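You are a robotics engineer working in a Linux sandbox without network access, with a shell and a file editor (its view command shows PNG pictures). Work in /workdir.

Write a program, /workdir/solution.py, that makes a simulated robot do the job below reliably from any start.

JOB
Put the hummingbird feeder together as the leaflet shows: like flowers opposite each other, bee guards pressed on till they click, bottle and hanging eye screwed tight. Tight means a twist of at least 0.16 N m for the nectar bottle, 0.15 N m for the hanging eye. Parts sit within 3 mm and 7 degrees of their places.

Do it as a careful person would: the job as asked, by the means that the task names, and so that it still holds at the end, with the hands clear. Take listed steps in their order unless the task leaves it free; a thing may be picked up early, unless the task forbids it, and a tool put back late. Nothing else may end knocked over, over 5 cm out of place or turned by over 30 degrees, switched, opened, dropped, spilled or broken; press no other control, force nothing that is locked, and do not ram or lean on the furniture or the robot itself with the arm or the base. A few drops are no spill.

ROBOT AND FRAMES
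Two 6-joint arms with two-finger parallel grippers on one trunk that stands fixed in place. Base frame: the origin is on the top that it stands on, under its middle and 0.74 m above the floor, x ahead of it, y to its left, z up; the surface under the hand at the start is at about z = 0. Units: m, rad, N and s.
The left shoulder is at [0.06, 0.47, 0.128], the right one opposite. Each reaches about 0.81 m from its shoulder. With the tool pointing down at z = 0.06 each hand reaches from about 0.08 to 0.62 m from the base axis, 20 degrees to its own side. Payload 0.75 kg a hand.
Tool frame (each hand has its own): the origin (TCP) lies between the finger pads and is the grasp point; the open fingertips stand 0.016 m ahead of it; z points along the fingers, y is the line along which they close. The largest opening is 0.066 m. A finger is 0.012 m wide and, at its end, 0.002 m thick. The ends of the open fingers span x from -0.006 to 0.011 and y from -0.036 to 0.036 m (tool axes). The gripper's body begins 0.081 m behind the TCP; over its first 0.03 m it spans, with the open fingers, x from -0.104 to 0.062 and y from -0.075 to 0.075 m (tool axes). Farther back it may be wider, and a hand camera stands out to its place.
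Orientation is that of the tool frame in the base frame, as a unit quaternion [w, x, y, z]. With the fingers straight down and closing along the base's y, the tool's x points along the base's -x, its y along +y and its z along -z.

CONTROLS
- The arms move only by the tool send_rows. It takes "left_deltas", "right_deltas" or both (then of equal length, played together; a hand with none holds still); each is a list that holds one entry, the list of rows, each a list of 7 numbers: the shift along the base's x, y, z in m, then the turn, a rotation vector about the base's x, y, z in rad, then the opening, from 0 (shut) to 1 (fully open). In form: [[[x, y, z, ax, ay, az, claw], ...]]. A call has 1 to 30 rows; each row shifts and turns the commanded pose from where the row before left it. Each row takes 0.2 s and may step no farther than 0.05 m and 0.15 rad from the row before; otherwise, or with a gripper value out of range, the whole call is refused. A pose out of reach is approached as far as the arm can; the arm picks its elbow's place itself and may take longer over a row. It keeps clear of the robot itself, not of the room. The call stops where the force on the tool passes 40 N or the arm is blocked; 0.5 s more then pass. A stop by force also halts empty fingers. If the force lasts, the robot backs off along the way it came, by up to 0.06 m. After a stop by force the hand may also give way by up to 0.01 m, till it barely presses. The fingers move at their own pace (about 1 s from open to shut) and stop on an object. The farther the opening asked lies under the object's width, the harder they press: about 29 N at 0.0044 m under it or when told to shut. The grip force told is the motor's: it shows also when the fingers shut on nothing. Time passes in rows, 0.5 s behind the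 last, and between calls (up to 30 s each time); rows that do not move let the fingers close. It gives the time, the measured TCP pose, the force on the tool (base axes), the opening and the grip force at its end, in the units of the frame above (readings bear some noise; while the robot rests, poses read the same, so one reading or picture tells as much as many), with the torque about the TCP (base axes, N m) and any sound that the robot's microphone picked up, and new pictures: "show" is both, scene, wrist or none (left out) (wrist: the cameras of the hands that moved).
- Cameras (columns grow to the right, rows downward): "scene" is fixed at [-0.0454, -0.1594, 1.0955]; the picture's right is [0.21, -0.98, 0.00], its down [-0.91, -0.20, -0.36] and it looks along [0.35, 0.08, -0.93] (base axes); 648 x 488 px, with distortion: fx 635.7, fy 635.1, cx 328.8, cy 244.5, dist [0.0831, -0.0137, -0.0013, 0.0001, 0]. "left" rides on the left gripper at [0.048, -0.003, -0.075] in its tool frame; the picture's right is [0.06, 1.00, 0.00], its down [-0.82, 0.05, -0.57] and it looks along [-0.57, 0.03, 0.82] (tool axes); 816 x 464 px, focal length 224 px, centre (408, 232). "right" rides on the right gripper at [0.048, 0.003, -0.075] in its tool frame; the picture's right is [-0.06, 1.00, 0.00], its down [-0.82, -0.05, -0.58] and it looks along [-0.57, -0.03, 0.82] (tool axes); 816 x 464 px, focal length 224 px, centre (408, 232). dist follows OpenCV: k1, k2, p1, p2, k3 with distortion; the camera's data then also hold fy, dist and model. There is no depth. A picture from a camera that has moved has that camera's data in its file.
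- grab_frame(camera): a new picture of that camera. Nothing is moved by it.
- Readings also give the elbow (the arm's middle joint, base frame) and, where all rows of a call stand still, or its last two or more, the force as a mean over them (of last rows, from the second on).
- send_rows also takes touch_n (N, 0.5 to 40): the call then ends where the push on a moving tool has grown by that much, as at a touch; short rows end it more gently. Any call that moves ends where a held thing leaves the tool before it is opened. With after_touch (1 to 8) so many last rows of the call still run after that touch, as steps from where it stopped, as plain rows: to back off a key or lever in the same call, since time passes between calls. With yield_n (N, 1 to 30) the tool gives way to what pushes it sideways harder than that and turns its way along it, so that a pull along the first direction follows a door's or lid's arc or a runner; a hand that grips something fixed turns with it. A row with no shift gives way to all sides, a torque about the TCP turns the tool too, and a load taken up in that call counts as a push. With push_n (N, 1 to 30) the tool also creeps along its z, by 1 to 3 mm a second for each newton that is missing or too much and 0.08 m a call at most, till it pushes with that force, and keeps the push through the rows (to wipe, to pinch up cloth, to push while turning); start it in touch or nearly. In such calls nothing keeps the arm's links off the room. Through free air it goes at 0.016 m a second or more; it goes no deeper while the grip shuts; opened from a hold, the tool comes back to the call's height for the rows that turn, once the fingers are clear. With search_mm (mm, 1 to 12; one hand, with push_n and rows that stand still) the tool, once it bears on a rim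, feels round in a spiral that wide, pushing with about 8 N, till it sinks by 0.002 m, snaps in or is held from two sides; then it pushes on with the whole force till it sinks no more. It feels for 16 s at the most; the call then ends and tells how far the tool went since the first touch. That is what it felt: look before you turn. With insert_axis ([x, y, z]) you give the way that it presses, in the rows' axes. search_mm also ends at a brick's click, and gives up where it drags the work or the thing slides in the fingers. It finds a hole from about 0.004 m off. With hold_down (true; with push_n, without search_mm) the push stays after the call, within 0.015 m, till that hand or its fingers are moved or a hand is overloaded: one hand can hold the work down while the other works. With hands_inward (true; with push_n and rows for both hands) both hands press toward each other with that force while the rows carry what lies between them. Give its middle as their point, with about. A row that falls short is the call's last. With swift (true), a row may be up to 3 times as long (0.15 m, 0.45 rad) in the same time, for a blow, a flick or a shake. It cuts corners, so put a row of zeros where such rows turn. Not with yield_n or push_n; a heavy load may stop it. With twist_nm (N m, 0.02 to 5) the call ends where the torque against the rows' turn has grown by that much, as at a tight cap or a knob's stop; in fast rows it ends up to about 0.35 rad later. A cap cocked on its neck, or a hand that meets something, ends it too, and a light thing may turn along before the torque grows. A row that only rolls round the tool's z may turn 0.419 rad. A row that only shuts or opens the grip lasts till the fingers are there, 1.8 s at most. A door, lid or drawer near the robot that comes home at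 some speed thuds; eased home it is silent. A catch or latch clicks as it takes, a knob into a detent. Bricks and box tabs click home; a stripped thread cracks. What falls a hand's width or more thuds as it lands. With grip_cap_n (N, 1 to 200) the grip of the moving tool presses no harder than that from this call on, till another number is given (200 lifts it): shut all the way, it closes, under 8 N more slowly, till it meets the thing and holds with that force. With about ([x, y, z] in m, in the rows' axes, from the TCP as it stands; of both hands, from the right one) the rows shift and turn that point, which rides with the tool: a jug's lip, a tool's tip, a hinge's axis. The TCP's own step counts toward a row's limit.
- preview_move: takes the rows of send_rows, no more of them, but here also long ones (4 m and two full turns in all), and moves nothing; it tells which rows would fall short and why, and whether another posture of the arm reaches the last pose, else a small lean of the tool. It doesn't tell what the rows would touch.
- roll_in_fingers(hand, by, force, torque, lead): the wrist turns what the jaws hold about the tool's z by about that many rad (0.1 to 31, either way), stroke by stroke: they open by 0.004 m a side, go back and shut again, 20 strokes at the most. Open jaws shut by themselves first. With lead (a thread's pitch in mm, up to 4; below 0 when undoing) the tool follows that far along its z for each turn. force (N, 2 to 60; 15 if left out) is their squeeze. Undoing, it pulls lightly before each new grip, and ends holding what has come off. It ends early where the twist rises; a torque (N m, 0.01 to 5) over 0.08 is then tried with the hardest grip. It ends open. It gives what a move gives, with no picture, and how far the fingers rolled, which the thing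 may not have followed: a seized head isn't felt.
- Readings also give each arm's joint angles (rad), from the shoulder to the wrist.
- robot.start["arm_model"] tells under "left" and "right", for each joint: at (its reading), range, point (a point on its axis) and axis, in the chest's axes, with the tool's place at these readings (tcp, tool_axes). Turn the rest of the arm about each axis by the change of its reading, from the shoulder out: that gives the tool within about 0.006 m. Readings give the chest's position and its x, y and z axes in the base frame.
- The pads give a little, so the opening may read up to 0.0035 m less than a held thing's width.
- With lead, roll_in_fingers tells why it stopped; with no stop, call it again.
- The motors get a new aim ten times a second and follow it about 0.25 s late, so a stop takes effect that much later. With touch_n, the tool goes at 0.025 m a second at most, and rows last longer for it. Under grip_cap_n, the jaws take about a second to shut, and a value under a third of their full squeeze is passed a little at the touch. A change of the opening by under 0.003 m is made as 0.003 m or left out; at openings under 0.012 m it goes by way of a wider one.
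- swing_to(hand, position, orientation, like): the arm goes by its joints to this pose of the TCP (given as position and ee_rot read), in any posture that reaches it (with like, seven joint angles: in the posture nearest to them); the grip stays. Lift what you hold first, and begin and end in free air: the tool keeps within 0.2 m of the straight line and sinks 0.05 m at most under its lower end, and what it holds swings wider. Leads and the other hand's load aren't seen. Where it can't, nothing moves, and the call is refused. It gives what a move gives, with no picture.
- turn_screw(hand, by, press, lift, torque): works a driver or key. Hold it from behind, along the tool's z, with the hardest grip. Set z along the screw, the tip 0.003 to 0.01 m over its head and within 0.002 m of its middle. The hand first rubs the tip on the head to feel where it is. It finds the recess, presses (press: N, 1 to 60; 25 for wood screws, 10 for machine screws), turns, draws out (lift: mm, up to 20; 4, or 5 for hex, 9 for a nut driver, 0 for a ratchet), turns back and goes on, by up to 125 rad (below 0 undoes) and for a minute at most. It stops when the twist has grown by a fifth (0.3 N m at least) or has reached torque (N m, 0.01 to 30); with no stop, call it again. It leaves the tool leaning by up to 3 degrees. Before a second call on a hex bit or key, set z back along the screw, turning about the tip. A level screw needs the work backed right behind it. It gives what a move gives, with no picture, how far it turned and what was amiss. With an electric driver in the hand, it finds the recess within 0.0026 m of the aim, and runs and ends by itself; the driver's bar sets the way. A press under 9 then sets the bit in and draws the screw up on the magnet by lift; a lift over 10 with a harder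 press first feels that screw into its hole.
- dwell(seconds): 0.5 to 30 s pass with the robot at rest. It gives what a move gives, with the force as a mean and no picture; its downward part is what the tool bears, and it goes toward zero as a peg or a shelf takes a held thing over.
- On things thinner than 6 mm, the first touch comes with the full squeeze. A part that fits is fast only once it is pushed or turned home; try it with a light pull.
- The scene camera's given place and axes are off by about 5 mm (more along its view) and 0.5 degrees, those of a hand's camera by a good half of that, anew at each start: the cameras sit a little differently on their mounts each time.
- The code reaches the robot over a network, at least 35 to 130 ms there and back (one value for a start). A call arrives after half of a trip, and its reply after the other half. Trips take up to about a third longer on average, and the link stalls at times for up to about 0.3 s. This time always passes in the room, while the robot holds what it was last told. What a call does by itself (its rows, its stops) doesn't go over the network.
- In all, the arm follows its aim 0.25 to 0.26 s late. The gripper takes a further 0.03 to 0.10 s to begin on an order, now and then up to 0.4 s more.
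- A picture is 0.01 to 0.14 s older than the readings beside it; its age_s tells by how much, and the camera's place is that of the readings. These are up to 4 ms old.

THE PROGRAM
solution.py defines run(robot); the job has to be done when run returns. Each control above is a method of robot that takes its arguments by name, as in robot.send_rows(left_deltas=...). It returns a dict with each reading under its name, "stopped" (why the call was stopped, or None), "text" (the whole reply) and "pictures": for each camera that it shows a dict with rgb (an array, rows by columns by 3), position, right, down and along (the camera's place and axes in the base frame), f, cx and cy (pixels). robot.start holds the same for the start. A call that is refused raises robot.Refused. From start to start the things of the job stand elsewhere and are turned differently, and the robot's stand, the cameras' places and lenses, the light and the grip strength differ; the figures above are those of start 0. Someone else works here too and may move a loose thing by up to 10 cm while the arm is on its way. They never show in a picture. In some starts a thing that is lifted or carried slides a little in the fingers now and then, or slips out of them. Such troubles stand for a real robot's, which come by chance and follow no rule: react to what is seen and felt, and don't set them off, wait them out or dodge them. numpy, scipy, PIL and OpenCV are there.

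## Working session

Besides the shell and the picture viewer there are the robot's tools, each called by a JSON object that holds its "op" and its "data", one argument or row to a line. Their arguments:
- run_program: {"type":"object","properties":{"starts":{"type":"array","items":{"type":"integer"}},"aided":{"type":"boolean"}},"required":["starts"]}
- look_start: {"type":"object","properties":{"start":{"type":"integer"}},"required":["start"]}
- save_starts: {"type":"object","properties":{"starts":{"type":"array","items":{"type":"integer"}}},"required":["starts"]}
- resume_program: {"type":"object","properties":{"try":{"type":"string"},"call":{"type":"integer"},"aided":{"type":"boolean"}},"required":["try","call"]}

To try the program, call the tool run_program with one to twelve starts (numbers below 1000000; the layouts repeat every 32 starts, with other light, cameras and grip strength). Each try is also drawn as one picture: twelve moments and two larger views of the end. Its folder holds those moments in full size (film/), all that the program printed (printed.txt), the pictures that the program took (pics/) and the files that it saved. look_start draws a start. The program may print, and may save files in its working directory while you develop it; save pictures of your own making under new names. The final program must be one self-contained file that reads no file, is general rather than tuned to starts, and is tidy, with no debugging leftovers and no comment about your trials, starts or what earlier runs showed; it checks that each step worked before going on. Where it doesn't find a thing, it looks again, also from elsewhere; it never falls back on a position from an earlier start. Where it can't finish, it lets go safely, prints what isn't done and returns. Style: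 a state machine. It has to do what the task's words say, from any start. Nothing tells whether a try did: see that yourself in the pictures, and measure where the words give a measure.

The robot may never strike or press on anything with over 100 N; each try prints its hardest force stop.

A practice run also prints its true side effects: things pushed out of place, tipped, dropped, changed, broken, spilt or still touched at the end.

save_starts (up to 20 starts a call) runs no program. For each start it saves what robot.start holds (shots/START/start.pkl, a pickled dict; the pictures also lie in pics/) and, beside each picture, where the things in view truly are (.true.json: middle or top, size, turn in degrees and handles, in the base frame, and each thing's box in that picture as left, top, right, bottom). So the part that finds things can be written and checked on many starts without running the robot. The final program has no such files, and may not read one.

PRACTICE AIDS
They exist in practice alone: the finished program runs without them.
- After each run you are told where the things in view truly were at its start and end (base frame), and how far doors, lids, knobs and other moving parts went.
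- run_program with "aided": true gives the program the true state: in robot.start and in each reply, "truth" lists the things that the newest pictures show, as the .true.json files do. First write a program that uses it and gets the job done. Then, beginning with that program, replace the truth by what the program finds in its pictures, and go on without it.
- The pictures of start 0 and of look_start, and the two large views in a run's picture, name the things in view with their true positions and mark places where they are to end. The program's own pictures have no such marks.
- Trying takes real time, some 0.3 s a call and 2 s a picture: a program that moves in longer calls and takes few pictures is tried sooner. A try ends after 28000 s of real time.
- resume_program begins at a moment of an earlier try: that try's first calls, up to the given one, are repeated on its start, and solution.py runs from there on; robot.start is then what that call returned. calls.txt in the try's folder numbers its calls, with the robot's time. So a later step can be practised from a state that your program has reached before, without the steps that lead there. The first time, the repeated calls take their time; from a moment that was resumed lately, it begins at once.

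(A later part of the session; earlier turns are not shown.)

```bash
cd /workdir; cat src/55_scene.py src/60_handling.py
```

```text
# -------------------------------------------------------------------- scene

LOOKOUTS = [(0.25, -0.41, -70), (0.43, -0.36, 0), (0.27, -0.27, 0), (0.39, -0.13, 0), (0.22, -0.07, 70), (0.16, -0.22, 170)]
FIXTURE_SOLIDS = [lathe([(radius, z) for z in np.linspace(0, min(top, 0.3), 8)], (x, y), 16) for x, y, radius, top in FIXTURES]
ANYHOW = [0.02, 0.02, 0.02, 0.05, 0.05, 0.05]
SWINGS = np.radians([12, -12, 24, -24, 36, -36, 50, -50])
NEARLY = [0.004, 0.004, 0.003, 0.005, 0.005, 0.04]


class Scene:
    """What is known of the parts, and the arms that look at them."""

    def __init__(self, robot):
        self.link, self.room, self.chance = Link(robot), Room(), np.random.default_rng(0)
        self.left, self.right = self.arms = [Arm(self.link, self.room, side) for side in ("left", "right")]
        self.base, self.parts, self.tours = Part(FEEDER_BASE, np.eye(4)), [], 0

    def loose(self, *kinds):
        return [part for part in self.parts if part.kind in kinds and part.seat is None]

    def mounted(self, *kinds):
        return [part for part in self.base.riders if part.kind in kinds]

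    def note(self, part, pose):
        part.pose = pose
        self.room.things[part] = part.kind.cylinders(pose)
        for rider in part.riders:
            self.note(rider, pose @ rider.seat)

    def mount(self, part, seat):
        if part.seat is None:
            self.base.riders.append(part)
        part.seat = seat
        self.note(part, self.base.pose @ seat)

    def lift(self, part):
        for lifted in part.whole:
            self.room.things.pop(lifted, None)

    def use(self, arm):
        """Sends the other arm home."""
        other = self.left if arm is self.right else self.right
        if norm((other.pose - other.home)[:3, 3]) > 0.08:
            other.travel(other.home)

    def tour(self):
        """Pictures of the whole table, each time from somewhat different places."""
        shots = []
        for arm in self.arms:
            self.use(arm)
            arm.opening = FULL_OPENING
            for lookout in LOOKOUTS:
                x, y, yaw = lookout + self.chance.uniform(-1, 1, 3) * [0.025, 0.025, 30] * (self.tours > 0)
                poses = (frame([x, y * arm.sense, z], hand_axes(math.radians(yaw) * arm.sense)) for z in (0.22, 0.25, 0.28))
                pose = next((p for p in poses if arm.ease(p) > 0.02 and self.room.gap(arm.outline(p)) > 0.03), None)
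                if pose is not None:
                    arm.travel(pose)
                    shots.append(arm.shoot())
        self.tours += 1
        return shots

    def overlook(self, place):
        """A picture from right above a place, in a list; it is empty if no camera gets there."""
        options = [(arm, frame([*place, z], hand_axes(yaw, pitch)) @ frame(-arm.seat[:3, 3]))
                   for pitch in (0.0, 0.3, 0.6) for z in (0.26, 0.32) for arm in self.arms[::-1] for yaw in every(12)]
        for arm, pose in options:
            if arm.ease(pose) > 0.1 and self.room.gap(arm.outline(pose)) > 0.03:
                self.use(arm)
                arm.travel(pose)
                return [arm.shoot()]
        return []

    def overlook_all(self):
        """Pictures from above the things that may hide others."""
        places = [tall.place for tall in [self.base] + self.loose(NECTAR_BOTTLE, ANT_MOAT)] + [self.room.things["holder"][0][:2]]
        return [shot for place in places for shot in self.overlook(place)]

    def missing(self, *kinds):
        return sum(kind.count for kind in kinds) - len(self.loose(*kinds) + self.mounted(*kinds))

    def fit_base(self, view, guess, doubt=NEARLY, reaches=(10, 6, 4, 3, 2)):
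        """Fits the base where the parts on it leave it in view."""
        def solids(*kinds):
            return [carry(part.seat, part.kind.skin) for part in self.mounted(*kinds)]

        view = view.without(solids(PINK_FLOWER, WHITE_FLOWER), guess, 4, STEMS)
        view = view.without(solids(BEE_GUARD, NECTAR_BOTTLE, ANT_MOAT, HANGING_EYE), guess, 4)
        return fit(view, RINGED_BASE if self.mounted(PERCH_RING) else BASE, guess, doubt, reaches)

    def find_base(self, view, doubt):
        """The best fit of the base anywhere in a picture, however it is turned."""
        best = Fit(self.base.pose)
        for guess in [self.base.pose] + BASE_PATTERN.proposals(view, 2):
            rough = fit(view, ROUND_BASE, frame(guess[:3, 3], self.base.pose[:3, :3]), doubt, (25, 16, 10, 6, 4))
            if rough.points:
                guess = spun_to_spouts(view, rough.pose, self.mounted(*ON_SPOUTS))
                best = max(best, self.fit_base(view, guess, doubt, (6, 4, 3, 2)), key=lambda found: found.merit)
        return best

    def place_base(self, views, doubt):
        best = max((self.find_base(view, doubt) for view in views), key=lambda found: found.agreement * found.merit)
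        if not best.good(0.45, 60):
            raise Trouble("the base is not to be seen")
        self.note(self.base, levelled(best.pose))

    def calibrate(self, arm):
        """Calibrates an arm on the base; gives the first pose from which it saw it well."""
        self.use(arm)
        calibration, posts = Calibration(arm), []
        for pose in calibration.stations(self.base.pose, self.chance):
            arm.travel(pose)
            view = arm.look()
            found = self.find_base(view, ANYHOW)
            if found.good(0.55, 100):
                calibration.add(view, found)
                self.note(self.base, calibration.solve()[1])
                posts.append((found.merit, pose))
        if len(posts) >= 6:
            calibration.measure_fingers()
            misfit, place = calibration.solve()
            if misfit < 3:
                arm.calibrated = True
                self.note(self.base, place)
                return max(posts, key=lambda post: post[0])[1]
        arm.zero, arm.seat = np.zeros(6), calibration.seat
        raise Trouble(f"the {arm.side} arm's pictures of the base do not agree")

    def calibrate_both(self):
        """Calibrates the arms, then makes them agree on the base once it has stood still for both."""
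        x, y = self.base.place
        self.room.things["unseen"] = [(x, y, 0.5, 0.06)] + [(*spot[:2], 0.06, 0.15) for spot in circle(0.25, 0.0, (x, y), 14)]
        posts, places = {}, {}
        for arm in self.arms:
            posts[arm], places[arm] = self.calibrate(arm), self.base.pose
        for arm in self.arms * 2:
            self.use(arm)
            arm.travel(posts[arm])
            self.place_base([arm.look()], ANYHOW)
            if norm((self.base.pose - places[arm])[:2, 3]) < 0.004:
                break
            places[arm] = self.base.pose
        self.note(self.base, reconcile(places))
        del self.room.things["unseen"]

    def survey(self, views):
        """Finds the leaflet, the base, the loose parts and the bottle holder."""
        if "holder" not in self.room.things:
            self.room.put_leaflet(find_leaflet(views))
        views = [view.without([LEAFLET], self.room.panel, 4).without(FIXTURE_SOLIDS, np.eye(4)) for view in views]
        self.place_base(views, ON_TABLE)
        for part in self.loose(*LOOSE_KINDS):
            self.lift(part)
        self.parts = []
        for part in self.base.whole:
            views = [view.without([part.kind.skin], part.pose) for view in views]
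        holder = self.room.things.pop("holder", None)
        for kind in LOOSE_KINDS:
            doubtful = [part for part in self.mounted(kind) if not part.fast]
            count = kind.count - len(self.mounted(kind)) + len(doubtful)
            for part in find_parts(views, kind, count, self.room) if count else ():
                self.parts.append(part)
                self.note(part, part.pose)
                views = [view.without(kind.lying_shape.solids, part.pose) for view in views]
            if len(self.loose(kind) + self.mounted(kind)) > kind.count:
                self.base.riders.remove(doubtful[-1])
                self.lift(doubtful[-1])
        self.put_holder(holder[0][:2] if holder else None, views)

    def put_holder(self, place, views):
        """The holder is under a bottle that stands at first; while no bottle is seen, one is allowed for in it."""
        standing = [bottle for bottle in self.loose(NECTAR_BOTTLE) if bottle.upright]
        if place is None:
            place = standing[0].place if standing else find_holder(views)
        self.room.things["holder"] = [(*place, 0.04, 0.15 if self.missing(NECTAR_BOTTLE) else 0.017)]
        for bottle in standing:
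            self.note(bottle, frame([*bottle.place, HOLDER_FLOOR * (norm(bottle.place - place) < 0.02)]))

    def sight(self, arm, part):
        """Looks at a part on the table and notes where it is."""
        view = arm.look()
        found = self.fit_base(view, part.pose, ON_TABLE, WIDE) if part is self.base else fit_close(view, part.kind, part.pose)
        if not found.good(0.35):
            raise Trouble(f"the {part.kind.name} is not where it was")
        self.note(part, levelled(found.pose) if part is self.base else found.pose)

    def in_hand(self, arm, part, held, view):
        """A part's pose in the hand, as the picture shows it; a small part may have swung about the pads."""
        def fitted(swing):
            guess = arm.pose @ frame(part.grip.pad, about_y(swing)) @ frame(-part.grip.pad) @ held
            if shape is GUARD and part.upright:
                return fit_holes(view, SIEVE, guess, 0.0025)
            return fit(view, shape, guess, doubt, (8, 4, 3, 2), arm.pose[:3, :3])

        doubt = [0.002, 0.001, 0.002, 0.04 if part.kind is PERCH_RING else 0.01, 0.04, 0.03]
        shape = BOTTLE if part.shape is CAP else part.shape
        found = self.fit_base(view, arm.pose @ held) if part is self.base else fitted(0.0)
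        if part is not self.base and not found.good(0.6):
            other = max(map(fitted, SWINGS), key=lambda option: option.agreement)
            found = other if other.good(max(found.agreement + 0.2, 0.6)) else found
        return inverse(arm.pose) @ found.pose if found.good(0.35) else held


# ----------------------------------------------------------------- handling

SMALL_LEANS = np.radians([0, 12, -12, 24, -24, 36, -36, 48, -48])
RIGHTING_LEANS, OVERTURNING_LEANS, LYING_LEANS = (np.radians([sign * lean for lean in range(*span) for sign in (1, -1)])
                                                  for span in ((45, 96, 5), (95, 146, 5), (50, 171, 10)))
MOST_COMFORT = 2.0
RING_REACH, WORK_REACH, FOOTPRINT = 0.62, 0.47, PERCH_RING.radius + 0.002
WORK_AREA = np.array([[x, y] for x in np.arange(0.08, 0.52, 0.015) for y in np.arange(-0.42, 0.3, 0.015)])


def backed(hand, distance):
    return hand @ frame(-UP * distance)


class Move:
    """A way to take a part with one arm and to bring it to a goal; held is the part's pose in the hand."""

    def __init__(self, score, arm, part, grasp, goal):
        self.score, self.arm, self.part, self.grasp, self.goal = score, arm, part, grasp, goal
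        self.grip, self.held = part.grip, None

    @property
    def overlap(self):
        """How far the hand must back off to have its fingertips clear of the part."""
        skin = carry(inverse(self.grasp), np.vstack([self.part.kind.skin, self.part.hull]))
        return TIP[2] - skin[np.hypot(skin[:, 0], skin[:, 1]) < 0.035, 2].min() + 0.012

    @property
    def gripped(self):
        return -0.0045 < self.arm.width - self.grip.width < 0.003

    def hand_for(self, spot):
        """The hand, turned as planned, that has the held part's foot at this spot."""
        return frame(spot, (self.goal @ self.grasp)[:3, :3]) @ frame(-self.held[:3, 3])


class Handling:
    """Plans and makes the moves of single parts."""

    def __init__(self, scene):
        self.scene, self.room, self.carrying = scene, scene.room, None

    def comfort(self, arm, hand, opening, without):
        """How well a pose of the hand suits the arm's joints and the room."""
        ease = arm.ease(hand)
        if ease >= 0.03:
            ease = min(ease, arm.ease(shifted(hand, UP * 0.03)), arm.ease(backed(hand, 0.04)))
        if ease < 0.03:
            return NEVER
        body = np.vstack([arm.body(hand), arm.body(backed(hand, 0.04))])
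        pads = carry(hand, np.vstack(mirrored(FINGER, opening)))
        gap = min(self.room.gap(np.vstack([body, pads]), [*without, "table"]), body[:, 2].min(), 10 * pads[:, 2].min())
        return NEVER if gap < 0.003 else min(ease / 0.5, 1.0) + min(gap / 0.012, 1.0)

    def pick(self, arm, part, pose, lean):
        """The score of the best grasp with this lean of a part at this pose, and that grasp."""
        options = [(NEVER, None)]
        for grasp in part.grip.grasps(pose, lean):
            hand = pose @ grasp
            low = carry(hand, np.vstack(mirrored(FINGER, part.grip.opening)))[:, 2].min()
            hand = shifted(hand, UP * max(0.0, 0.0015 - low))
            options.append((self.comfort(arm, hand, part.grip.opening, part.whole), inverse(pose) @ hand))
        return max(options, key=lambda option: option[0])

    def plan(self, part, arms, leans, goals, without=()):
        """The best move to one of goals(grasp), pairs of a bonus and a pose; None if there is none."""
        best = Move(NEVER, None, part, None, None)
        for arm in arms:
            for lean in leans:
                taking, grasp = self.pick(arm, part, part.pose, lean)
                for bonus, goal in sorted(goals(grasp), key=lambda option: -option[0]) if taking > NEVER else ():
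                    score = taking + bonus - 2 * part.upright * abs(lean)
                    if score + MOST_COMFORT < best.score:
                        break
                    score += self.comfort(arm, goal @ grasp, part.grip.width + 0.008, [*part.whole, *without])
                    if score > best.score:
                        best = Move(score, arm, part, grasp, goal)
        return best if best.arm else None

    def handy_spots(self, part, count):
        """The best free places for a part, with their bonus: near the base, where the right hand works well."""
        right, base = self.scene.right, self.scene.base
        room = self.room.margin(WORK_AREA, [part]) - part.kind.radius - 0.012
        ranked = sorted(((25 * min(free, 0.05) - 12 * max(abs(right.distance(place) - 0.35) - 0.09, 0.0)
                          - 2 * norm(place - base.place) - norm(place - part.place), place)
                         for place, free in zip(WORK_AREA, room) if free > 0.008), key=lambda spot: -spot[0])
        spots = []
        for bonus, place in ranked:
            if len(spots) < count and all(norm(place - other) > 0.045 for _, other in spots):
                spots.append((bonus, place))
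        return spots

    def righting(self, part):
        """The best move that stands a lying part up, or else turns one that is on its head as far as halfway."""
        def goals(grasp):
            back = unit(np.cross(UP, grasp[:3, 2]))
            return [(bonus - 3 * tilt - 80 * drop, shifted(part.kind.resting(place, about_z(yaw) @ turn(back * tilt)), UP * drop))
                    for tilt, drop in ends for bonus, place in spots for yaw in every(18)]

        spots = self.handy_spots(part, 8)
        if part.pose[2, 2] < -0.5:
            leans, ends = OVERTURNING_LEANS, [(part.kind.halfway, drop) for drop in (0.0, 0.006, 0.015)]
        else:
            leans, ends = RIGHTING_LEANS, [(tilt, 0.0) for tilt in np.arange(0, part.kind.slack + 0.001, 0.07)]
        return self.plan(part, self.scene.arms, leans, goals)

    def shifting(self, part):
        """The best move to a handier place; a lying part is to lie so that the right hand can stand it up."""
        goals = []
        for bonus, place in self.handy_spots(part, 50 if part.upright else 20):
            for yaw in every(12):
                goal = part.kind.resting(place, about_z(yaw) @ part.pose[:3, :3])
                if not part.upright:
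                    chance = max(self.pick(self.scene.right, part, goal, lean)[0] for lean in np.radians([55, -55]))
                    goals.append((bonus + max(chance, -3.0), goal))
                elif norm(place - part.place) > 0.03:
                    goals.append((bonus, goal))
        return self.plan(part, self.scene.arms, SMALL_LEANS if part.upright else LYING_LEANS, lambda grasp: goals)

    def apart(self, part, place):
        """How far a part is from a place on the table."""
        return min(norm(place - disc[:2]) - disc[2] for piece in part.whole for disc in self.room.things[piece])

    def in_the_way(self, parts, place, spare):
        return [part for part in parts if self.apart(part, place) < FOOTPRINT + spare]

    def relocation(self, arm, reach, movable=()):
        """The best move of the base towards an arm's reach; movable parts may be in the way at the goal."""
        def cost(place):
            far = arm.distance(place) - reach + 0.01
            crowd = len(self.in_the_way(movable, place, 0.012)) + 0.3 * len(self.in_the_way(movable, place, 0.03))
            crowd += any(part.kind is NECTAR_BOTTLE for part in self.in_the_way(movable, place, 0.04))
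            return crowd + 5 * norm(place - base.place) + 6 * abs(far + 0.04) + (far > -0.01) * (4 + 40 * far)

        base = self.scene.base
        farthest = max(reach, arm.distance(base.place) - 0.03)
        spots = [(-cost(place), place) for place, free in zip(WORK_AREA, self.room.margin(WORK_AREA, [*base.whole, *movable]))
                 if free > FOOTPRINT + 0.01 and norm(place) > 0.18 and 0.3 < arm.distance(place) < farthest]
        goals = [(bonus - 0.2 * abs(wrap(spin)), on_table(*place, heading(base.pose[:3, 0]) + spin))
                 for bonus, place in spots for spin in every(12)]
        return self.plan(base, self.scene.arms, SMALL_LEANS, lambda grasp: goals, movable)

    def clearing(self, parts, place, radius):
        """A move that takes one of the parts out of a circle on the table."""
        def removal(part):
            if part is self.scene.base:
                return self.relocation(self.scene.right, WORK_REACH)
            return part.kind.slack and not part.upright and self.righting(part) or self.shifting(part)

        self.room.things["reserved"] = [(*place, radius, -1.0)]
        move = next(filter(None, map(removal, parts)), None)
        del self.room.things["reserved"]
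        return move

    def prepare(self, part):
        """Stands a part up or brings it to a handier place, or else moves a neighbour that keeps the hands from it."""
        others = sorted(self.scene.loose(*LOOSE_KINDS), key=lambda other: self.apart(other, part.place)) + [self.scene.base]
        near = [other for other in others if other is not part and self.apart(other, part.place) < 0.08]
        move = (None if part.upright else self.righting(part)) or self.shifting(part) or self.clearing(near, part.place, 0.08)
        if move is None:
            raise Trouble(f"neither hand can take the {part.kind.name}")
        self.set_down(move)

    def stage(self, arm, reach):
        """One move towards having the base within an arm's reach, with room for the ring; False if that is so."""
        base = self.scene.base
        movable = [part for part in self.scene.loose(*LOOSE_KINDS) if part.kind is not PERCH_RING]
        while True:
            free = base.riders or self.room.margin(base.place[None], base.whole + movable)[0] > FOOTPRINT
            if free and arm.distance(base.place) < reach:
                move, place, blocking = None, base.place, [] if base.riders else self.in_the_way(movable, base.place, 0.0)
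                if not blocking:
                    return False
            else:
                move = self.relocation(arm, reach, movable)
                if move is None:
                    raise Trouble("there is no place for the base")
                place, blocking = move.goal[:2, 3], self.in_the_way(movable, move.goal[:2, 3], 0.012)
            move = self.clearing(blocking, place, FOOTPRINT) if blocking else move
            if move:
                self.set_down(move)
                return True
            movable = [part for part in movable if part not in blocking]

    def seize(self, move):
        """Looks at the part till it stays put, and grips it."""
        arm, part, grip = move.arm, move.part, move.grip
        self.scene.use(arm)
        arm.opening, planned, axis = grip.opening, part.place, part.pose[:3, 2]
        for look in range(5):
            hover = backed(part.pose @ move.grasp, move.overlap + (0.0 if look else 0.04))
            arm.travel(hover if arm.ease(hover) > 0 else backed(part.pose @ move.grasp, move.overlap))
            before = part.place
            self.scene.sight(arm, part)
            if norm(part.place - planned) > 0.025 or angle_between(part.pose[:3, 2], axis) > 0.4:
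                raise Surprise
            if look and norm(part.place - before) < 0.002:
                break
        hand = part.pose @ move.grasp
        back = -hand[:3, 2] * 0.008
        arm.settle(backed(hand, move.overlap - 0.008), 0.0015, 3, back)
        arm.glide(hand, 0.004)
        if norm(arm.pose[:3, 3] - hand[:3, 3]) > 0.003:
            arm.settle(hand, 0.002, 2, back)
        arm.grip(0.0, grip.force)
        held = inverse(arm.pose) @ part.pose
        move.held = shifted(held, [0.0, -carry(held @ move.grasp, grip.pad)[1], 0.0])
        self.check_grip(move)

    def take(self, move):
        self.seize(move)
        self.carrying, move.arm.load = move, carry(move.held, move.part.hull)
        self.scene.lift(move.part)
        move.arm.glide(shifted(move.arm.pose, UP * 0.025), 0.01)
        self.look_in_hand(move)

    def check_grip(self, move):
        if not move.gripped:
            raise Trouble(f"the fingers do not hold the {move.part.kind.name} rightly")

    def look_in_hand(self, move, tolerance=0.0):
        """Notes how the part sits in the fingers, if that has changed; gives the view without the part."""
        self.check_grip(move)
        view = move.arm.look()
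        held = self.scene.in_hand(move.arm, move.part, move.held, view)
        if norm((held - move.held)[:3, 3]) > tolerance:
            move.held = held
        return view.without(move.part.kind.lying_shape.solids, move.arm.pose @ held)

    def slipped(self, move):
        """Whether the held part has swung or slid in the fingers since the last look."""
        before = move.held
        self.look_in_hand(move, 0.0015)
        slide = carry(move.held @ inverse(before), move.grip.pad) - move.grip.pad
        return angle_between(before[:3, 2], move.held[:3, 2]) > 0.15 or norm(slide * [1.5, 0, 1]) > 0.003

    def let_go(self, move, pose, aside=None):
        """Opens a little, brushes aside if asked to, and backs off along the fingers."""
        arm = move.arm
        arm.grip(arm.width + 0.009)
        self.carrying, arm.load = None, arm.load[:0]
        self.scene.note(move.part, pose)
        if aside is not None:
            arm.glide(shifted(arm.pose, aside), 0.002)
        arm.glide(backed(arm.pose, move.overlap), 0.01)

    def set_down(self, move):
        self.take(move)
        self.lower(move)
        self.scene.sight(move.arm, move.part)

    def lower(self, move):
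        """Sets the held part on the table at the move's goal."""
        arm = move.arm
        arm.travel(shifted(move.goal @ inverse(move.held), UP * 0.02))
        self.look_in_hand(move)
        hand = move.goal @ inverse(move.held)
        arm.descend(hand, 0.004)
        pose = arm.pose @ move.held
        self.let_go(move, levelled(pose) if pose[2, 2] > 0.9 else pose)

    def free_hands(self):
        """Puts what is still held back where it was taken, opens both hands and takes them home."""
        move = self.carrying
        if move and move.gripped:
            try:
                move.arm.anchor()
                move.arm.glide(shifted(move.arm.pose, UP * 0.02), 0.01)
                move.goal = move.part.pose
                self.lower(move)
            except Trouble as trouble:
                print(f"While putting the {move.part.kind.name} back: {trouble}")
        self.carrying = None
        for arm in self.scene.arms:
            arm.anchor()
            arm.grip(arm.width + 0.012)
            arm.load = arm.load[:0]
            away = backed(arm.pose, 0.05)
            if self.room.gap(arm.outline(arm.pose)) < 0.03 and arm.ease(away) > 0:
                arm.glide(away, 0.01)
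            arm.travel(arm.home)
```

```bash
cd /workdir; cat src/70_mounting.py src/80_machine.py; cat dev/aid.py dev/full.py
```

```text
# ----------------------------------------------------------------- mounting

RING_SEAT, RING_RELEASE, FLOWER_SEAT, GUARD_REST, GUARD_SEAT, GUARD_HEIGHT = 0.011, 0.0295, 0.034, 0.048, 0.046, 0.0145
BOTTLE_SEAT = 0.034
MOAT_SEAT, STUD_END = BOTTLE_SEAT + CAP_TOP, BOTTLE_SEAT + STUD_TOP
EYE_SEAT = MOAT_SEAT + HUB_TOP
PROBES = np.array([[0, 0, 0], [0, 0, 0], [1, 0, 0], [-1, 0, 0], [0, 1, 0], [0, -1, 0]]) * 0.0013
ROLL_END = 2.7
Thread = collections.namedtuple("Thread", "seat pitch length period")
THREADS = {NECTAR_BOTTLE: Thread(BOTTLE_SEAT, 0.003, 26, 0.01), HANGING_EYE: Thread(EYE_SEAT, 0.0012, 45, math.pi)}
TIGHT = 0.33


class Mounting:
    """Puts the parts on the base. Each method makes one move and checks it."""

    def __init__(self, scene, handling):
        self.scene, self.handling, self.base, self.arm = scene, handling, scene.base, scene.right

    def plan(self, part, spots, leans=(0.0,), arms=None, spins=every(24)):
        """A move that brings the part to one of these spots on the base; one that is out of reach is brought nearer."""
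        def bonus(hand, spot):
            """The camera is to face the base's middle; for a thread the wrist is to have room to roll on."""
            if part.kind in THREADS:
                return -0.5 * self.arm.joints_for(hand)[5] if self.arm.ease(hand) > 0 else NEVER
            return 0.8 * unit(-self.base.pose[:2, :2] @ spot[:2]) @ hand[:2, 0]

        def goals(grasp):
            poses = [(self.base.pose @ frame(spot, about_z(spin)), spot) for spot in spots for spin in spins]
            return [(bonus(pose @ grasp, spot), pose) for pose, spot in poses]

        move = self.handling.plan(part, arms or [self.arm], leans, goals, self.base.whole) if part.upright else None
        if move is None:
            self.handling.prepare(part)
        return move

    def locate(self, view, spot, mark=None, origin=None):
        """Where the picture has a spot of the base; a mark is a shape close to the spot, at origin on the base."""
        if self.scene.mounted(NECTAR_BOTTLE):
            found = fit(view, mark, self.base.pose @ frame(origin), [0.005, 0.005, 0.0005] + [0.001] * 3, WIDE)
            if not found.good(0.45, 12):
                raise Trouble("the bottle's stud is not where it was")
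            return carry(found.pose, spot - origin)
        found = self.scene.fit_base(view, self.base.pose)
        if not found.good(0.45, 60):
            raise Trouble("the base is not where it was")
        self.scene.note(self.base, levelled(found.pose))
        close = fit_holes(view, mark, found.pose @ frame(origin), 0.006) if mark else Fit(None)
        if not close.good(0.7, 12):
            return carry(found.pose, spot)
        seen = carry(close.pose, spot - origin)
        self.scene.note(self.base, on_table(*self.base.place, heading(seen - carry(found.pose, UP * spot[2])) - heading(spot)))
        return seen

    def insert(self, move, spot, entry, mark=None, origin=None, peek=0.0, hover=0.004):
        """Lines the held part up over a spot of the base and lowers it so far in; gives the spot as it was seen."""
        def off(target):
            return (arm.pose @ move.held)[:3, 3] - target

        arm = move.arm
        for attempt, probe in enumerate(PROBES):
            aside = -(move.goal @ move.grasp)[:3, 0] * (peek + 0.004 * (attempt % 2) * (peek > 0))
            arm.travel(move.hand_for(carry(self.base.pose, spot) + UP * 0.02 + aside))
            for _ in range(1 if mark else 2):
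                target = self.locate(self.handling.look_in_hand(move, 0.0015), spot, mark, origin) + probe
                if norm(off(target)[:2]) > 0.0007 or off(target)[2] > hover + 0.004:
                    arm.settle(move.hand_for(target + UP * hover), point=move.held[:3, 3])
            above = arm.pose
            arm.descend(shifted(above, -UP * (off(target)[2] + entry)), 0.002)
            depth, slipped = -off(target)[2], self.handling.slipped(move)
            if depth > 0.55 * entry and not slipped:
                return target
            arm.glide(shifted(above, UP * 0.01))
            if slipped:
                raise Trouble(f"the {move.part.kind.name} has slipped in the fingers")
            if depth < -0.0035:
                raise Trouble(f"something is in the {move.part.kind.name}'s way")
        raise Trouble(f"the {move.part.kind.name} does not go in")

    def slip_on(self, move, spot, seat, **seeing):
        """Takes a part, slides it down over the pin that ends at the spot and lets it go on its seat."""
        self.handling.take(move)
        target = self.insert(move, spot, 0.007, **seeing)
        move.arm.descend(move.hand_for(target + UP * (seat + 0.001 - spot[2])), 0.003, 0.002)
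        self.release(move, frame([*spot[:2], seat], levelled(inverse(self.base.pose) @ move.goal)[:3, :3]), True)

    def sits(self, arm, part):
        """Whether a picture shows the part level on its seat, measured against the base where that is in view."""
        view, pose, play = arm.look(), part.pose, 0.007
        if part.kind is BEE_GUARD:
            return fit_holes(view, SIEVE, pose, 0.005).good(0.7)
        base = self.scene.fit_base(view, self.base.pose)
        if base.good(0.45, 60):
            pose, play = base.pose @ part.seat, 0.004
        found = fit(view, part.shape, pose, [0.001, 0.001, 0.004, 0.05, 0.05, 0.1], (8, 5, 3, 2))
        return found.good(0.42) and found.pose[2, 3] - pose[2, 3] < play and found.pose[2, 2] > math.cos(0.12)

    def release(self, move, seat, fast, aside=None):
        """Lets go of a part and checks that it sits there, if need be with a second look from higher up."""
        arm, part = move.arm, move.part
        self.handling.let_go(move, self.base.pose @ seat, aside)
        self.scene.mount(part, seat)
        if not self.sits(arm, part):
            arm.glide(shifted(arm.pose, UP * 0.015), 0.01)
            if not self.sits(arm, part):
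                raise Trouble(f"the {part.kind.name} does not sit on its place")
        part.fast = fast

    def hand_over(self, spot):
        """A pose with the fingertips at a spot of the base and the camera towards the base's middle."""
        top = carry(self.base.pose, spot)
        hands = [frame(top, hand_axes(yaw)) @ frame(-TIP) for yaw in every(24)]
        return max(hands, key=lambda hand: self.handling.comfort(self.arm, hand, 0.0, self.base.whole)
                   + unit(self.base.place - top[:2]) @ hand[:2, 0])

    def recheck(self, part):
        """Looks again at a part that did not seem to sit."""
        self.scene.use(self.arm)
        self.arm.opening = FULL_OPENING
        for height in (0.04, 0.07):
            self.arm.travel(self.hand_over(part.seat[:3, 3] + UP * (height + max(0.04 - part.seat[2, 3], 0.0))))
            if not self.scene.mounted(NECTAR_BOTTLE):
                self.locate(self.arm.look(), UP)
            part.fast = self.sits(self.arm, part)
            if part.fast:
                return
        raise Trouble(f"the {part.kind.name} still does not sit on its place")

    def ring(self, ring):
        """The ring is let go just over the base's shoulder and brushed outwards, so that it cannot stay on it."""
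        spot = UP * RING_RELEASE
        move = self.plan(ring, [spot], SMALL_LEANS[:7], self.scene.arms, every(8))
        if move:
            arm = move.arm
            self.handling.take(move)
            arm.travel(shifted(move.goal @ inverse(move.held), UP * 0.035))
            spin = inverse(levelled(self.base.pose)) @ move.goal
            for height in (0.015, 0.009):
                centre = self.locate(self.handling.look_in_hand(move), spot)
                hand = frame(centre, (self.base.pose @ spin)[:3, :3]) @ inverse(move.held)
                arm.settle(shifted(hand, UP * height), 0.001)
            arm.glide(hand, 0.002)
            self.release(move, frame(UP * RING_SEAT, spin[:3, :3]), True, 0.007 * unit((hand[:3, 3] - centre) * [1, 1, 0]))

    def flower(self, flower):
        """Like flowers go on opposite spouts."""
        taken = {round(heading(other.seat[:3, 3]) / (math.pi / 2) - 0.5) % 4: other.kind
                 for other in self.scene.mounted(PINK_FLOWER, WHITE_FLOWER)}
        spouts = [k for k in range(4) if k not in taken and taken.get((k + 2) % 4, flower.kind) is flower.kind
                  and flower.kind not in (taken.get((k + 1) % 4), taken.get((k + 3) % 4))]
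        move = self.plan(flower, [SPOUTS[k] + UP * SPOUT_TOP for k in spouts], SMALL_LEANS[:5])
        if move:
            self.slip_on(move, (inverse(self.base.pose) @ move.goal)[:3, 3], FLOWER_SEAT)

    def guard(self, guard):
        """A guard slides down its spout by itself once its mouth is over the tip."""
        spouts = [spout for spout in SPOUTS
                  if all(norm(other.seat[:2, 3] - spout[:2]) > 0.01 for other in self.scene.mounted(BEE_GUARD))]
        move = self.plan(guard, [spout + UP * SPOUT_TOP for spout in spouts], SMALL_LEANS[:5])
        if move:
            spot = (inverse(self.base.pose) @ move.goal)[:3, 3]
            clicks = self.scene.link.clicks
            self.handling.take(move)
            self.insert(move, spot, 0.006, SPOUT, spot * [1, 1, 0], 0.013)
            clicked = self.scene.link.clicks > clicks
            self.release(move, frame([*spot[:2], GUARD_SEAT if clicked else GUARD_REST]), clicked)

    def press(self, guard):
        """Presses a guard with the shut fingertips, harder and harder, till it clicks."""
        arm, spot, clicks = self.arm, guard.seat[:3, 3] + UP * GUARD_HEIGHT, self.scene.link.clicks
        self.scene.use(arm)
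        arm.opening = 0.0
        for probe in PROBES[1:5]:
            hand, top = self.hand_over(spot), carry(self.base.pose, spot)
            arm.travel(shifted(hand, UP * 0.015 - hand[:3, 0] * 0.01))
            arm.grip(0.0, 40)
            hand = shifted(hand, self.locate(arm.look(), spot, SIEVE, guard.seat[:3, 3]) - top + 0.6 * probe)
            arm.settle(shifted(hand, UP * 0.003), 0.001)
            for push in (4, 10, 15, 20, 25, 29, 33):
                stopped = arm.bear(arm.solve(hand), push)
                guard.fast, sunk = self.scene.link.clicks > clicks, arm.pose[2, 3] < hand[2, 3] - 0.006
                if guard.fast or stopped or sunk:
                    break
            arm.anchor()
            arm.bear(arm.solve(hand), 0)
            arm.glide(shifted(hand, UP * 0.025))
            if guard.fast:
                guard.seat[2, 3] = GUARD_SEAT
                return
            if sunk:
                break
        raise Trouble("a bee guard has not clicked")

    def bottle(self, bottle):
        spot = UP * COLLAR_TOP
        move = self.plan(bottle, [spot])
        if move:
            self.handling.take(move)
            self.insert(move, spot, 0.004, hover=0.006)
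            self.screw(move)

    def moat(self, moat):
        spot = UP * STUD_END
        move = self.plan(moat, [spot])
        if move:
            self.slip_on(move, spot, MOAT_SEAT, mark=CAP, origin=UP * BOTTLE_SEAT, peek=0.032)

    def eye(self, eye):
        spot = UP * STUD_END
        move = self.plan(eye, [spot])
        if move:
            self.handling.take(move)
            self.insert(move, spot, 0.003, STUD, UP * BOTTLE_SEAT, 0.015)
            self.screw(move)

    def screw_again(self, part):
        """Takes a new grip on a part that is on its thread but not yet tight."""
        grasps = [grasp for grasp in part.grip.grasps(part.pose, 0.0) if self.arm.ease(part.pose @ grasp) > 0.05]
        if not grasps:
            raise Trouble(f"the {part.kind.name} is out of reach")
        move = Move(0.0, self.arm, part, min(grasps, key=lambda grasp: self.arm.solve(part.pose @ grasp)[5]), part.pose)
        self.handling.seize(move)
        self.screw(move)

    def screw(self, move):
        """Turns the held part down its thread with the wrist, taking a new grip after each stroke, and tightens it."""
        arm, part, thread = self.arm, move.part, THREADS[move.part.kind]
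        foot = (arm.pose @ move.held)[:3, 3]
        hand, travel, turned = frame([*foot[:2], 0.0], arm.pose[:3, :3]), max(foot[2] - thread.seat, 0.0), 0.0
        lowest, lead, tight = arm.pose[2, 3] - travel, thread.pitch / (2 * math.pi), False
        self.scene.note(self.base, on_table(*foot[:2], heading(self.base.pose[:3, 0])))

        def joints(height, roll):
            return np.r_[arm.solve(shifted(hand, UP * height))[:5], roll]

        while not tight and turned < 1.5 * thread.length:
            height, start = arm.pose[2, 3], arm.joints[5]
            arm.bear(joints(height, start), 9)
            stopped = arm.bear(joints(height - lead * (ROLL_END - start), ROLL_END), 9, twist_nm=0.1)
            arm.anchor()
            height, roll, self.handling.carrying = arm.pose[2, 3], arm.joints[5], None
            turned += max(roll - start, 0.5)
            self.scene.mount(part, frame(UP * thread.seat, levelled(inverse(self.base.pose) @ arm.pose @ move.held)[:3, :3]))
            if stopped or turned > thread.length:
                tight = self.tighten(joints(height, roll))
            if not tight:
                roll = arm.joints[5]
                back = (roll + ROLL_END) % thread.period - ROLL_END if roll > -ROLL_END else roll
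                self.regrip(move, joints(height, roll), joints(lowest + max(travel - lead * turned, 0.0), back))
        self.release(move, part.seat, tight)
        if not tight:
            raise Trouble(f"the {part.kind.name} is not screwed tight")

    def regrip(self, move, q, anew):
        self.arm.bear(q, 0)
        self.arm.grip(max(move.grip.opening, 0.046))
        self.arm.bear(anew, 0)
        self.arm.grip(0.0)
        self.handling.check_grip(move)

    def tighten(self, q):
        """Turns on till the wrist lags by the twist wanted, pressing so that the base does not turn along."""
        arm, tight = self.arm, False
        for push in (16, 21, 25):
            q[5] = arm.joints[5]
            arm.bear(q, push)
            for _ in range(8):
                q[5] += 0.012
                stopped = arm.bear(q, push)
                tight = (arm.aim[5] - arm.joints[5]) * STIFFNESS[5] > TIGHT
                if tight or stopped:
                    break
            if tight or stopped:
                break
        arm.anchor()
        q[5] = arm.joints[5]
        arm.bear(q, 0)
        return tight


# ------------------------------------------------------------ state machine

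State = enum.Enum("State", "CALIBRATE SURVEY RING FLOWERS GUARDS BOTTLE MOAT EYE FINISH RECOVER")
MOST_TROUBLES, MOST_MOVES = 6, 40


class Job:
    """Each state makes one move and names the next state; any trouble leads to RECOVER and a new survey."""

    def __init__(self, robot):
        self.scene = Scene(robot)
        self.handling = Handling(self.scene)
        self.mounting = Mounting(self.scene, self.handling)
        self.visits, self.troubles, self.shots = collections.Counter(), collections.Counter(), None

    def run(self):
        state = State.CALIBRATE
        while state:
            self.visits[state] += 1
            try:
                state = getattr(self, state.name.lower())() if self.visits[state] <= MOST_MOVES else self.finish()
            except Surprise:
                continue
            except Trouble as trouble:
                print(f"{state.name}: {trouble}")
                self.troubles[state] += 1
                state = State.RECOVER if self.troubles[state] <= MOST_TROUBLES else self.finish()

    def next_loose(self, *kinds):
        """The part of these kinds to take next, or None if all are on."""
        if len(self.scene.mounted(*kinds)) == sum(kind.count for kind in kinds):
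            return None
        if not self.scene.loose(*kinds):
            raise Trouble(f"no loose {' or '.join(kind.name for kind in kinds)} is to be seen")
        return min(self.scene.loose(*kinds), key=lambda part: self.scene.right.distance(part.place))

    def advance(self, kinds, mount, fasten):
        """Makes one move towards having these parts on and fast; False if they are."""
        resting = [part for part in self.scene.mounted(*kinds) if not part.fast]
        part = resting[0] if resting else self.next_loose(*kinds)
        arm, reach = (self.scene.left, RING_REACH) if PERCH_RING in kinds else (self.scene.right, WORK_REACH)
        if part and not self.handling.stage(arm, reach):
            (fasten if resting else mount)(part)
        return part is not None

    def calibrate(self):
        self.shots = self.scene.tour()
        self.scene.place_base([shot.view() for shot in self.shots], ANYHOW)
        self.scene.calibrate_both()
        return State.SURVEY

    def survey(self):
        shots, self.shots = self.shots or self.scene.tour(), None
        self.scene.survey([shot.view() for shot in shots])
        for further in (self.scene.overlook_all, self.scene.tour):
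            if self.scene.missing(*LOOSE_KINDS):
                shots += further()
                self.scene.survey([shot.view() for shot in shots])
        return State.RING

    def ring(self):
        return State.RING if self.advance([PERCH_RING], self.mounting.ring, self.mounting.recheck) else State.FLOWERS

    def flowers(self):
        return State.FLOWERS if self.advance([PINK_FLOWER, WHITE_FLOWER], self.mounting.flower, self.mounting.recheck) else State.GUARDS

    def guards(self):
        return State.GUARDS if self.advance([BEE_GUARD], self.mounting.guard, self.mounting.press) else State.BOTTLE

    def bottle(self):
        return State.BOTTLE if self.advance([NECTAR_BOTTLE], self.mounting.bottle, self.mounting.screw_again) else State.MOAT

    def moat(self):
        return State.MOAT if self.advance([ANT_MOAT], self.mounting.moat, self.mounting.recheck) else State.EYE

    def eye(self):
        return State.EYE if self.advance([HANGING_EYE], self.mounting.eye, self.mounting.screw_again) else State.FINISH

    def recover(self):
        self.handling.free_hands()
        return State.SURVEY if self.visits[State.SURVEY] else State.CALIBRATE

    def finish(self):
        try:
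            self.handling.free_hands()
        except Trouble as trouble:
            print(f"The hands did not get home: {trouble}")
        left = [kind.name for kind in LOOSE_KINDS if sum(part.fast for part in self.scene.mounted(kind)) < kind.count]
        print(f"Not done: {', '.join(left)}." if left else "The feeder is put together.")


def run(robot):
    Job(robot).run()

import pickle,time,traceback
np.set_printoptions(precision=4, suppress=True, linewidth=200)
LOG=open('log.txt','w'); TXT=open('texts.txt','w'); NCALL=[0]; LINK=[None]; SHOW=[0]; REC=[]; FITS=[]; SHOTS={}
def log(*a): print('#%d'%NCALL[0],*a,file=LOG); LOG.flush()
def mm(v): return (np.asarray(v)*1000).round(1)
NAMES={v:k for k,v in KINDS.items()}
def tp(part,near=None):
    near=part.place if near is None else near
    O=[o for o in LINK[0].reply.get('truth') or [] if o['name']==NAMES[part.kind]]
    if not O: return None
    o=min(O,key=lambda o:norm(np.array(o['centre'][:2])-near[:2])); return 'T(%d %d z%d yaw%d tilt%d)'%(*np.round(np.array(o['centre'][:2])*1000),round(o['foot_top_z'][0]*1000),o['yaw'],o['tilt'])
def hook(cls,name,before=None,after=None):
    f=getattr(cls,name)
    def g(*a,**k):
        if before: before(*a,**k)
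        r=f(*a,**k)
        if after: after(r,*a,**k)
        return r
    setattr(cls,name,g)
def _called(r,self,name,**k):
    NCALL[0]+=1; LINK[0]=self
    extra=[l for l in r['text'].split('\n') if not l.startswith(('left_','left j','right_','right j','chest','t:','stops so far'))] if name!='grab_frame' else []
    side=k.get('hand') or k.get('camera') or ('left' if 'left_deltas' in k else 'right')
    print(f'#{NCALL[0]}',name,{a:(b if 'deltas' not in a else len(b[0])) for a,b in k.items() if a not in('position','orientation','like')},*[self.reply[side+'_'+n] for n in('position','wrist_force','ft_torque','gripper_width','grip_force')],extra,file=TXT); TXT.flush()
    if extra: log('   !',' | '.join(extra)[:230])
hook(Link,'call',after=_called)
hook(Arm,'send',after=lambda r,s,aims,free=True,**o:REC.append(dict(n=NCALL[0],side=s.side,aim=s.aim,q=s.joints,f=s.reading('wrist_force'),m=s.reading('ft_torque'),adrift=s.adrift,free=free,pose=s.pose,lead=s.lead.copy())))
def show(view,items,name):
    im=cv2.resize(np.clip(view.rgb,0,255).astype(np.uint8)[:,:,::-1],None,fx=2,fy=2,interpolation=cv2.INTER_CUBIC)
    for shape,pose in items:
        P,n,r=view.contour(shape,pose)
        for w in view.project(carry(pose,P)): cv2.circle(im,tuple(np.round((w+.5)*16-4).astype(int)),6,(255,255,0),-1,cv2.LINE_AA,3)
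    cv2.imwrite(f'o{NCALL[0]:04d}_{name}.jpg',im[:700,300:1332])
_fit=fit
def fit(view,shape,guess,*a,**k):
    f=_fit(view,shape,guess,*a,**k)
    if SHOW[0]:
        FITS.append((NCALL[0],shape.colour,guess,f.pose,f.agreement))
        name={id(SPOUT):'spout',id(STUD):'stud',id(CAP):'cap',id(BASE):'base',id(RINGED_BASE):'base'}.get(id(shape),shape.colour)
        show(view,[(shape,f.pose)],name); log('     fit',name,'%.2f/%d'%(f.agreement,f.points),mm(f.pose[:3,3]-guess[:3,3]),np.degrees(turn_of(f.pose[:3,:3]@guess[:3,:3].T)).round(1))
    return f
_fh=fit_holes
def fit_holes(view,shape,guess,reach):
    f=_fh(view,shape,guess,reach); name='spout' if shape is SPOUT else 'sieve'
    if SHOW[0]: FITS.append((NCALL[0],shape.colour,guess,f.pose,f.agreement)); show(view,[(SPOUT if shape is SPOUT else GUARD,f.pose)],name); log('     fit',name,'%.2f/%d'%(f.agreement,f.points),mm(f.pose[:3,3]-guess[:3,3]))
    return f
def _quiet(*a,**k): SHOW[0]=0
def _surveyed(r,sc,views):
    SHOW[0]=1; log('survey',' '.join('%s(%d %d%s)'%(p.kind.name[:3],*p.place*1000,'' if p.upright else ' lying') for p in [sc.base]+sc.parts if p.seat is None))
hook(Scene,'survey',_quiet,_surveyed)
hook(Calibration,'solve',after=lambda r,c:c.tips and log('calibrated',c.arm.side,len(c.sightings),'misfit %.2f'%r[0],mm(c.errors)))
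hook(Scene,'calibrate_both',after=lambda r,sc:log('base',mm(sc.base.place),round(math.degrees(heading(sc.base.pose[:3,0]))),tp(sc.base),[mm(a.zero[0]) for a in sc.arms]))
hook(Handling,'take',lambda h,m:log('TAKE',m.part.kind.name,m.arm.side,'score %.1f'%m.score,mm(m.part.place),'->',mm(m.goal[:3,3]),'tilts',*[round(math.degrees(angle_between((p@m.grasp)[:3,2],-UP))) for p in (m.part.pose,m.goal)]),
     lambda r,h,m:log('  held',mm(m.held[:3,3]-inverse(m.grasp)[:3,3]),'w',m.arm.width,m.arm.reading('grip_force'),tp(m.part)))
hook(Handling,'let_go',lambda h,m,*p:log('  let go',mm((m.arm.pose@m.held)[:3,3]),m.arm.reading('wrist_force')))
hook(Scene,'sight',after=lambda r,sc,a,p:log('  seen',mm(p.place),tp(p)))
hook(Arm,'settle',lambda a,p,*x,**k:setattr(a,'n0',NCALL[0]),lambda r,a,p,*x,**k:log('    settled',NCALL[0]-a.n0,mm((a.pose-p)[:3,3])))
hook(Mounting,'insert',after=lambda r,s,m,*a,**k:log('  in',mm((m.arm.pose@m.held)[:3,3]-r),m.arm.reading('wrist_force')))
hook(Mounting,'release',after=lambda r,s,m,*a:log('  ON',m.part.kind.name,tp(m.part),tp(s.base)))
hook(Arm,'descend',lambda a,h,*x:setattr(a,'p0',(NCALL[0],a.pose,a.joints)),lambda r,a,h,*x:log('    down',NCALL[0]-a.p0[0],mm((a.pose-a.p0[1])[:3,3]),'short',mm((a.pose-h)[2,3]),a.reading('wrist_force')[2]))
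hook(Handling,'slipped',lambda h,m:setattr(m,'h0',m.held),lambda r,h,m:log('    slipped',r,mm((m.held-m.h0)[:3,3]),round(math.degrees(angle_between(m.held[:3,2],m.h0[:3,2])))))
hook(Arm,'bear',after=lambda r,a,q,push,**k:log('    bear',push,mm(a.pose[:3,3]),'roll %.2f lag %.3f'%(a.joints[5],q[5]-a.joints[5]),a.reading('wrist_force'),a.reading('ft_torque')[2],a.width))
hook(Surprise,'__init__',lambda t,*a:log('SURPRISE'))
hook(Trouble,'__init__',lambda t,*a:log('TROUBLE',*a))
ARMS={}
def _shot(r,a): ARMS[a.side]=a; SHOTS[NCALL[0]]=dict(side=a.side,q=r.joints,w=r.width,truth=a.link.reply.get('truth'),**{k:r.picture[k] for k in('f','cx','cy')})
hook(Arm,'shoot',after=_shot)
_run=run
def run(robot):
    try: (EXPERIMENT if 'EXPERIMENT' in globals() else _run)(robot)
    except Exception: log(traceback.format_exc()); print('CRASH')
    finally: pickle.dump(dict(REC=REC,FITS=FITS,SHOTS=SHOTS,CAL={k:(a.zero,a.seat) for k,a in ARMS.items()}),open('rec.pkl','wb')); log('end',time.process_time())
```

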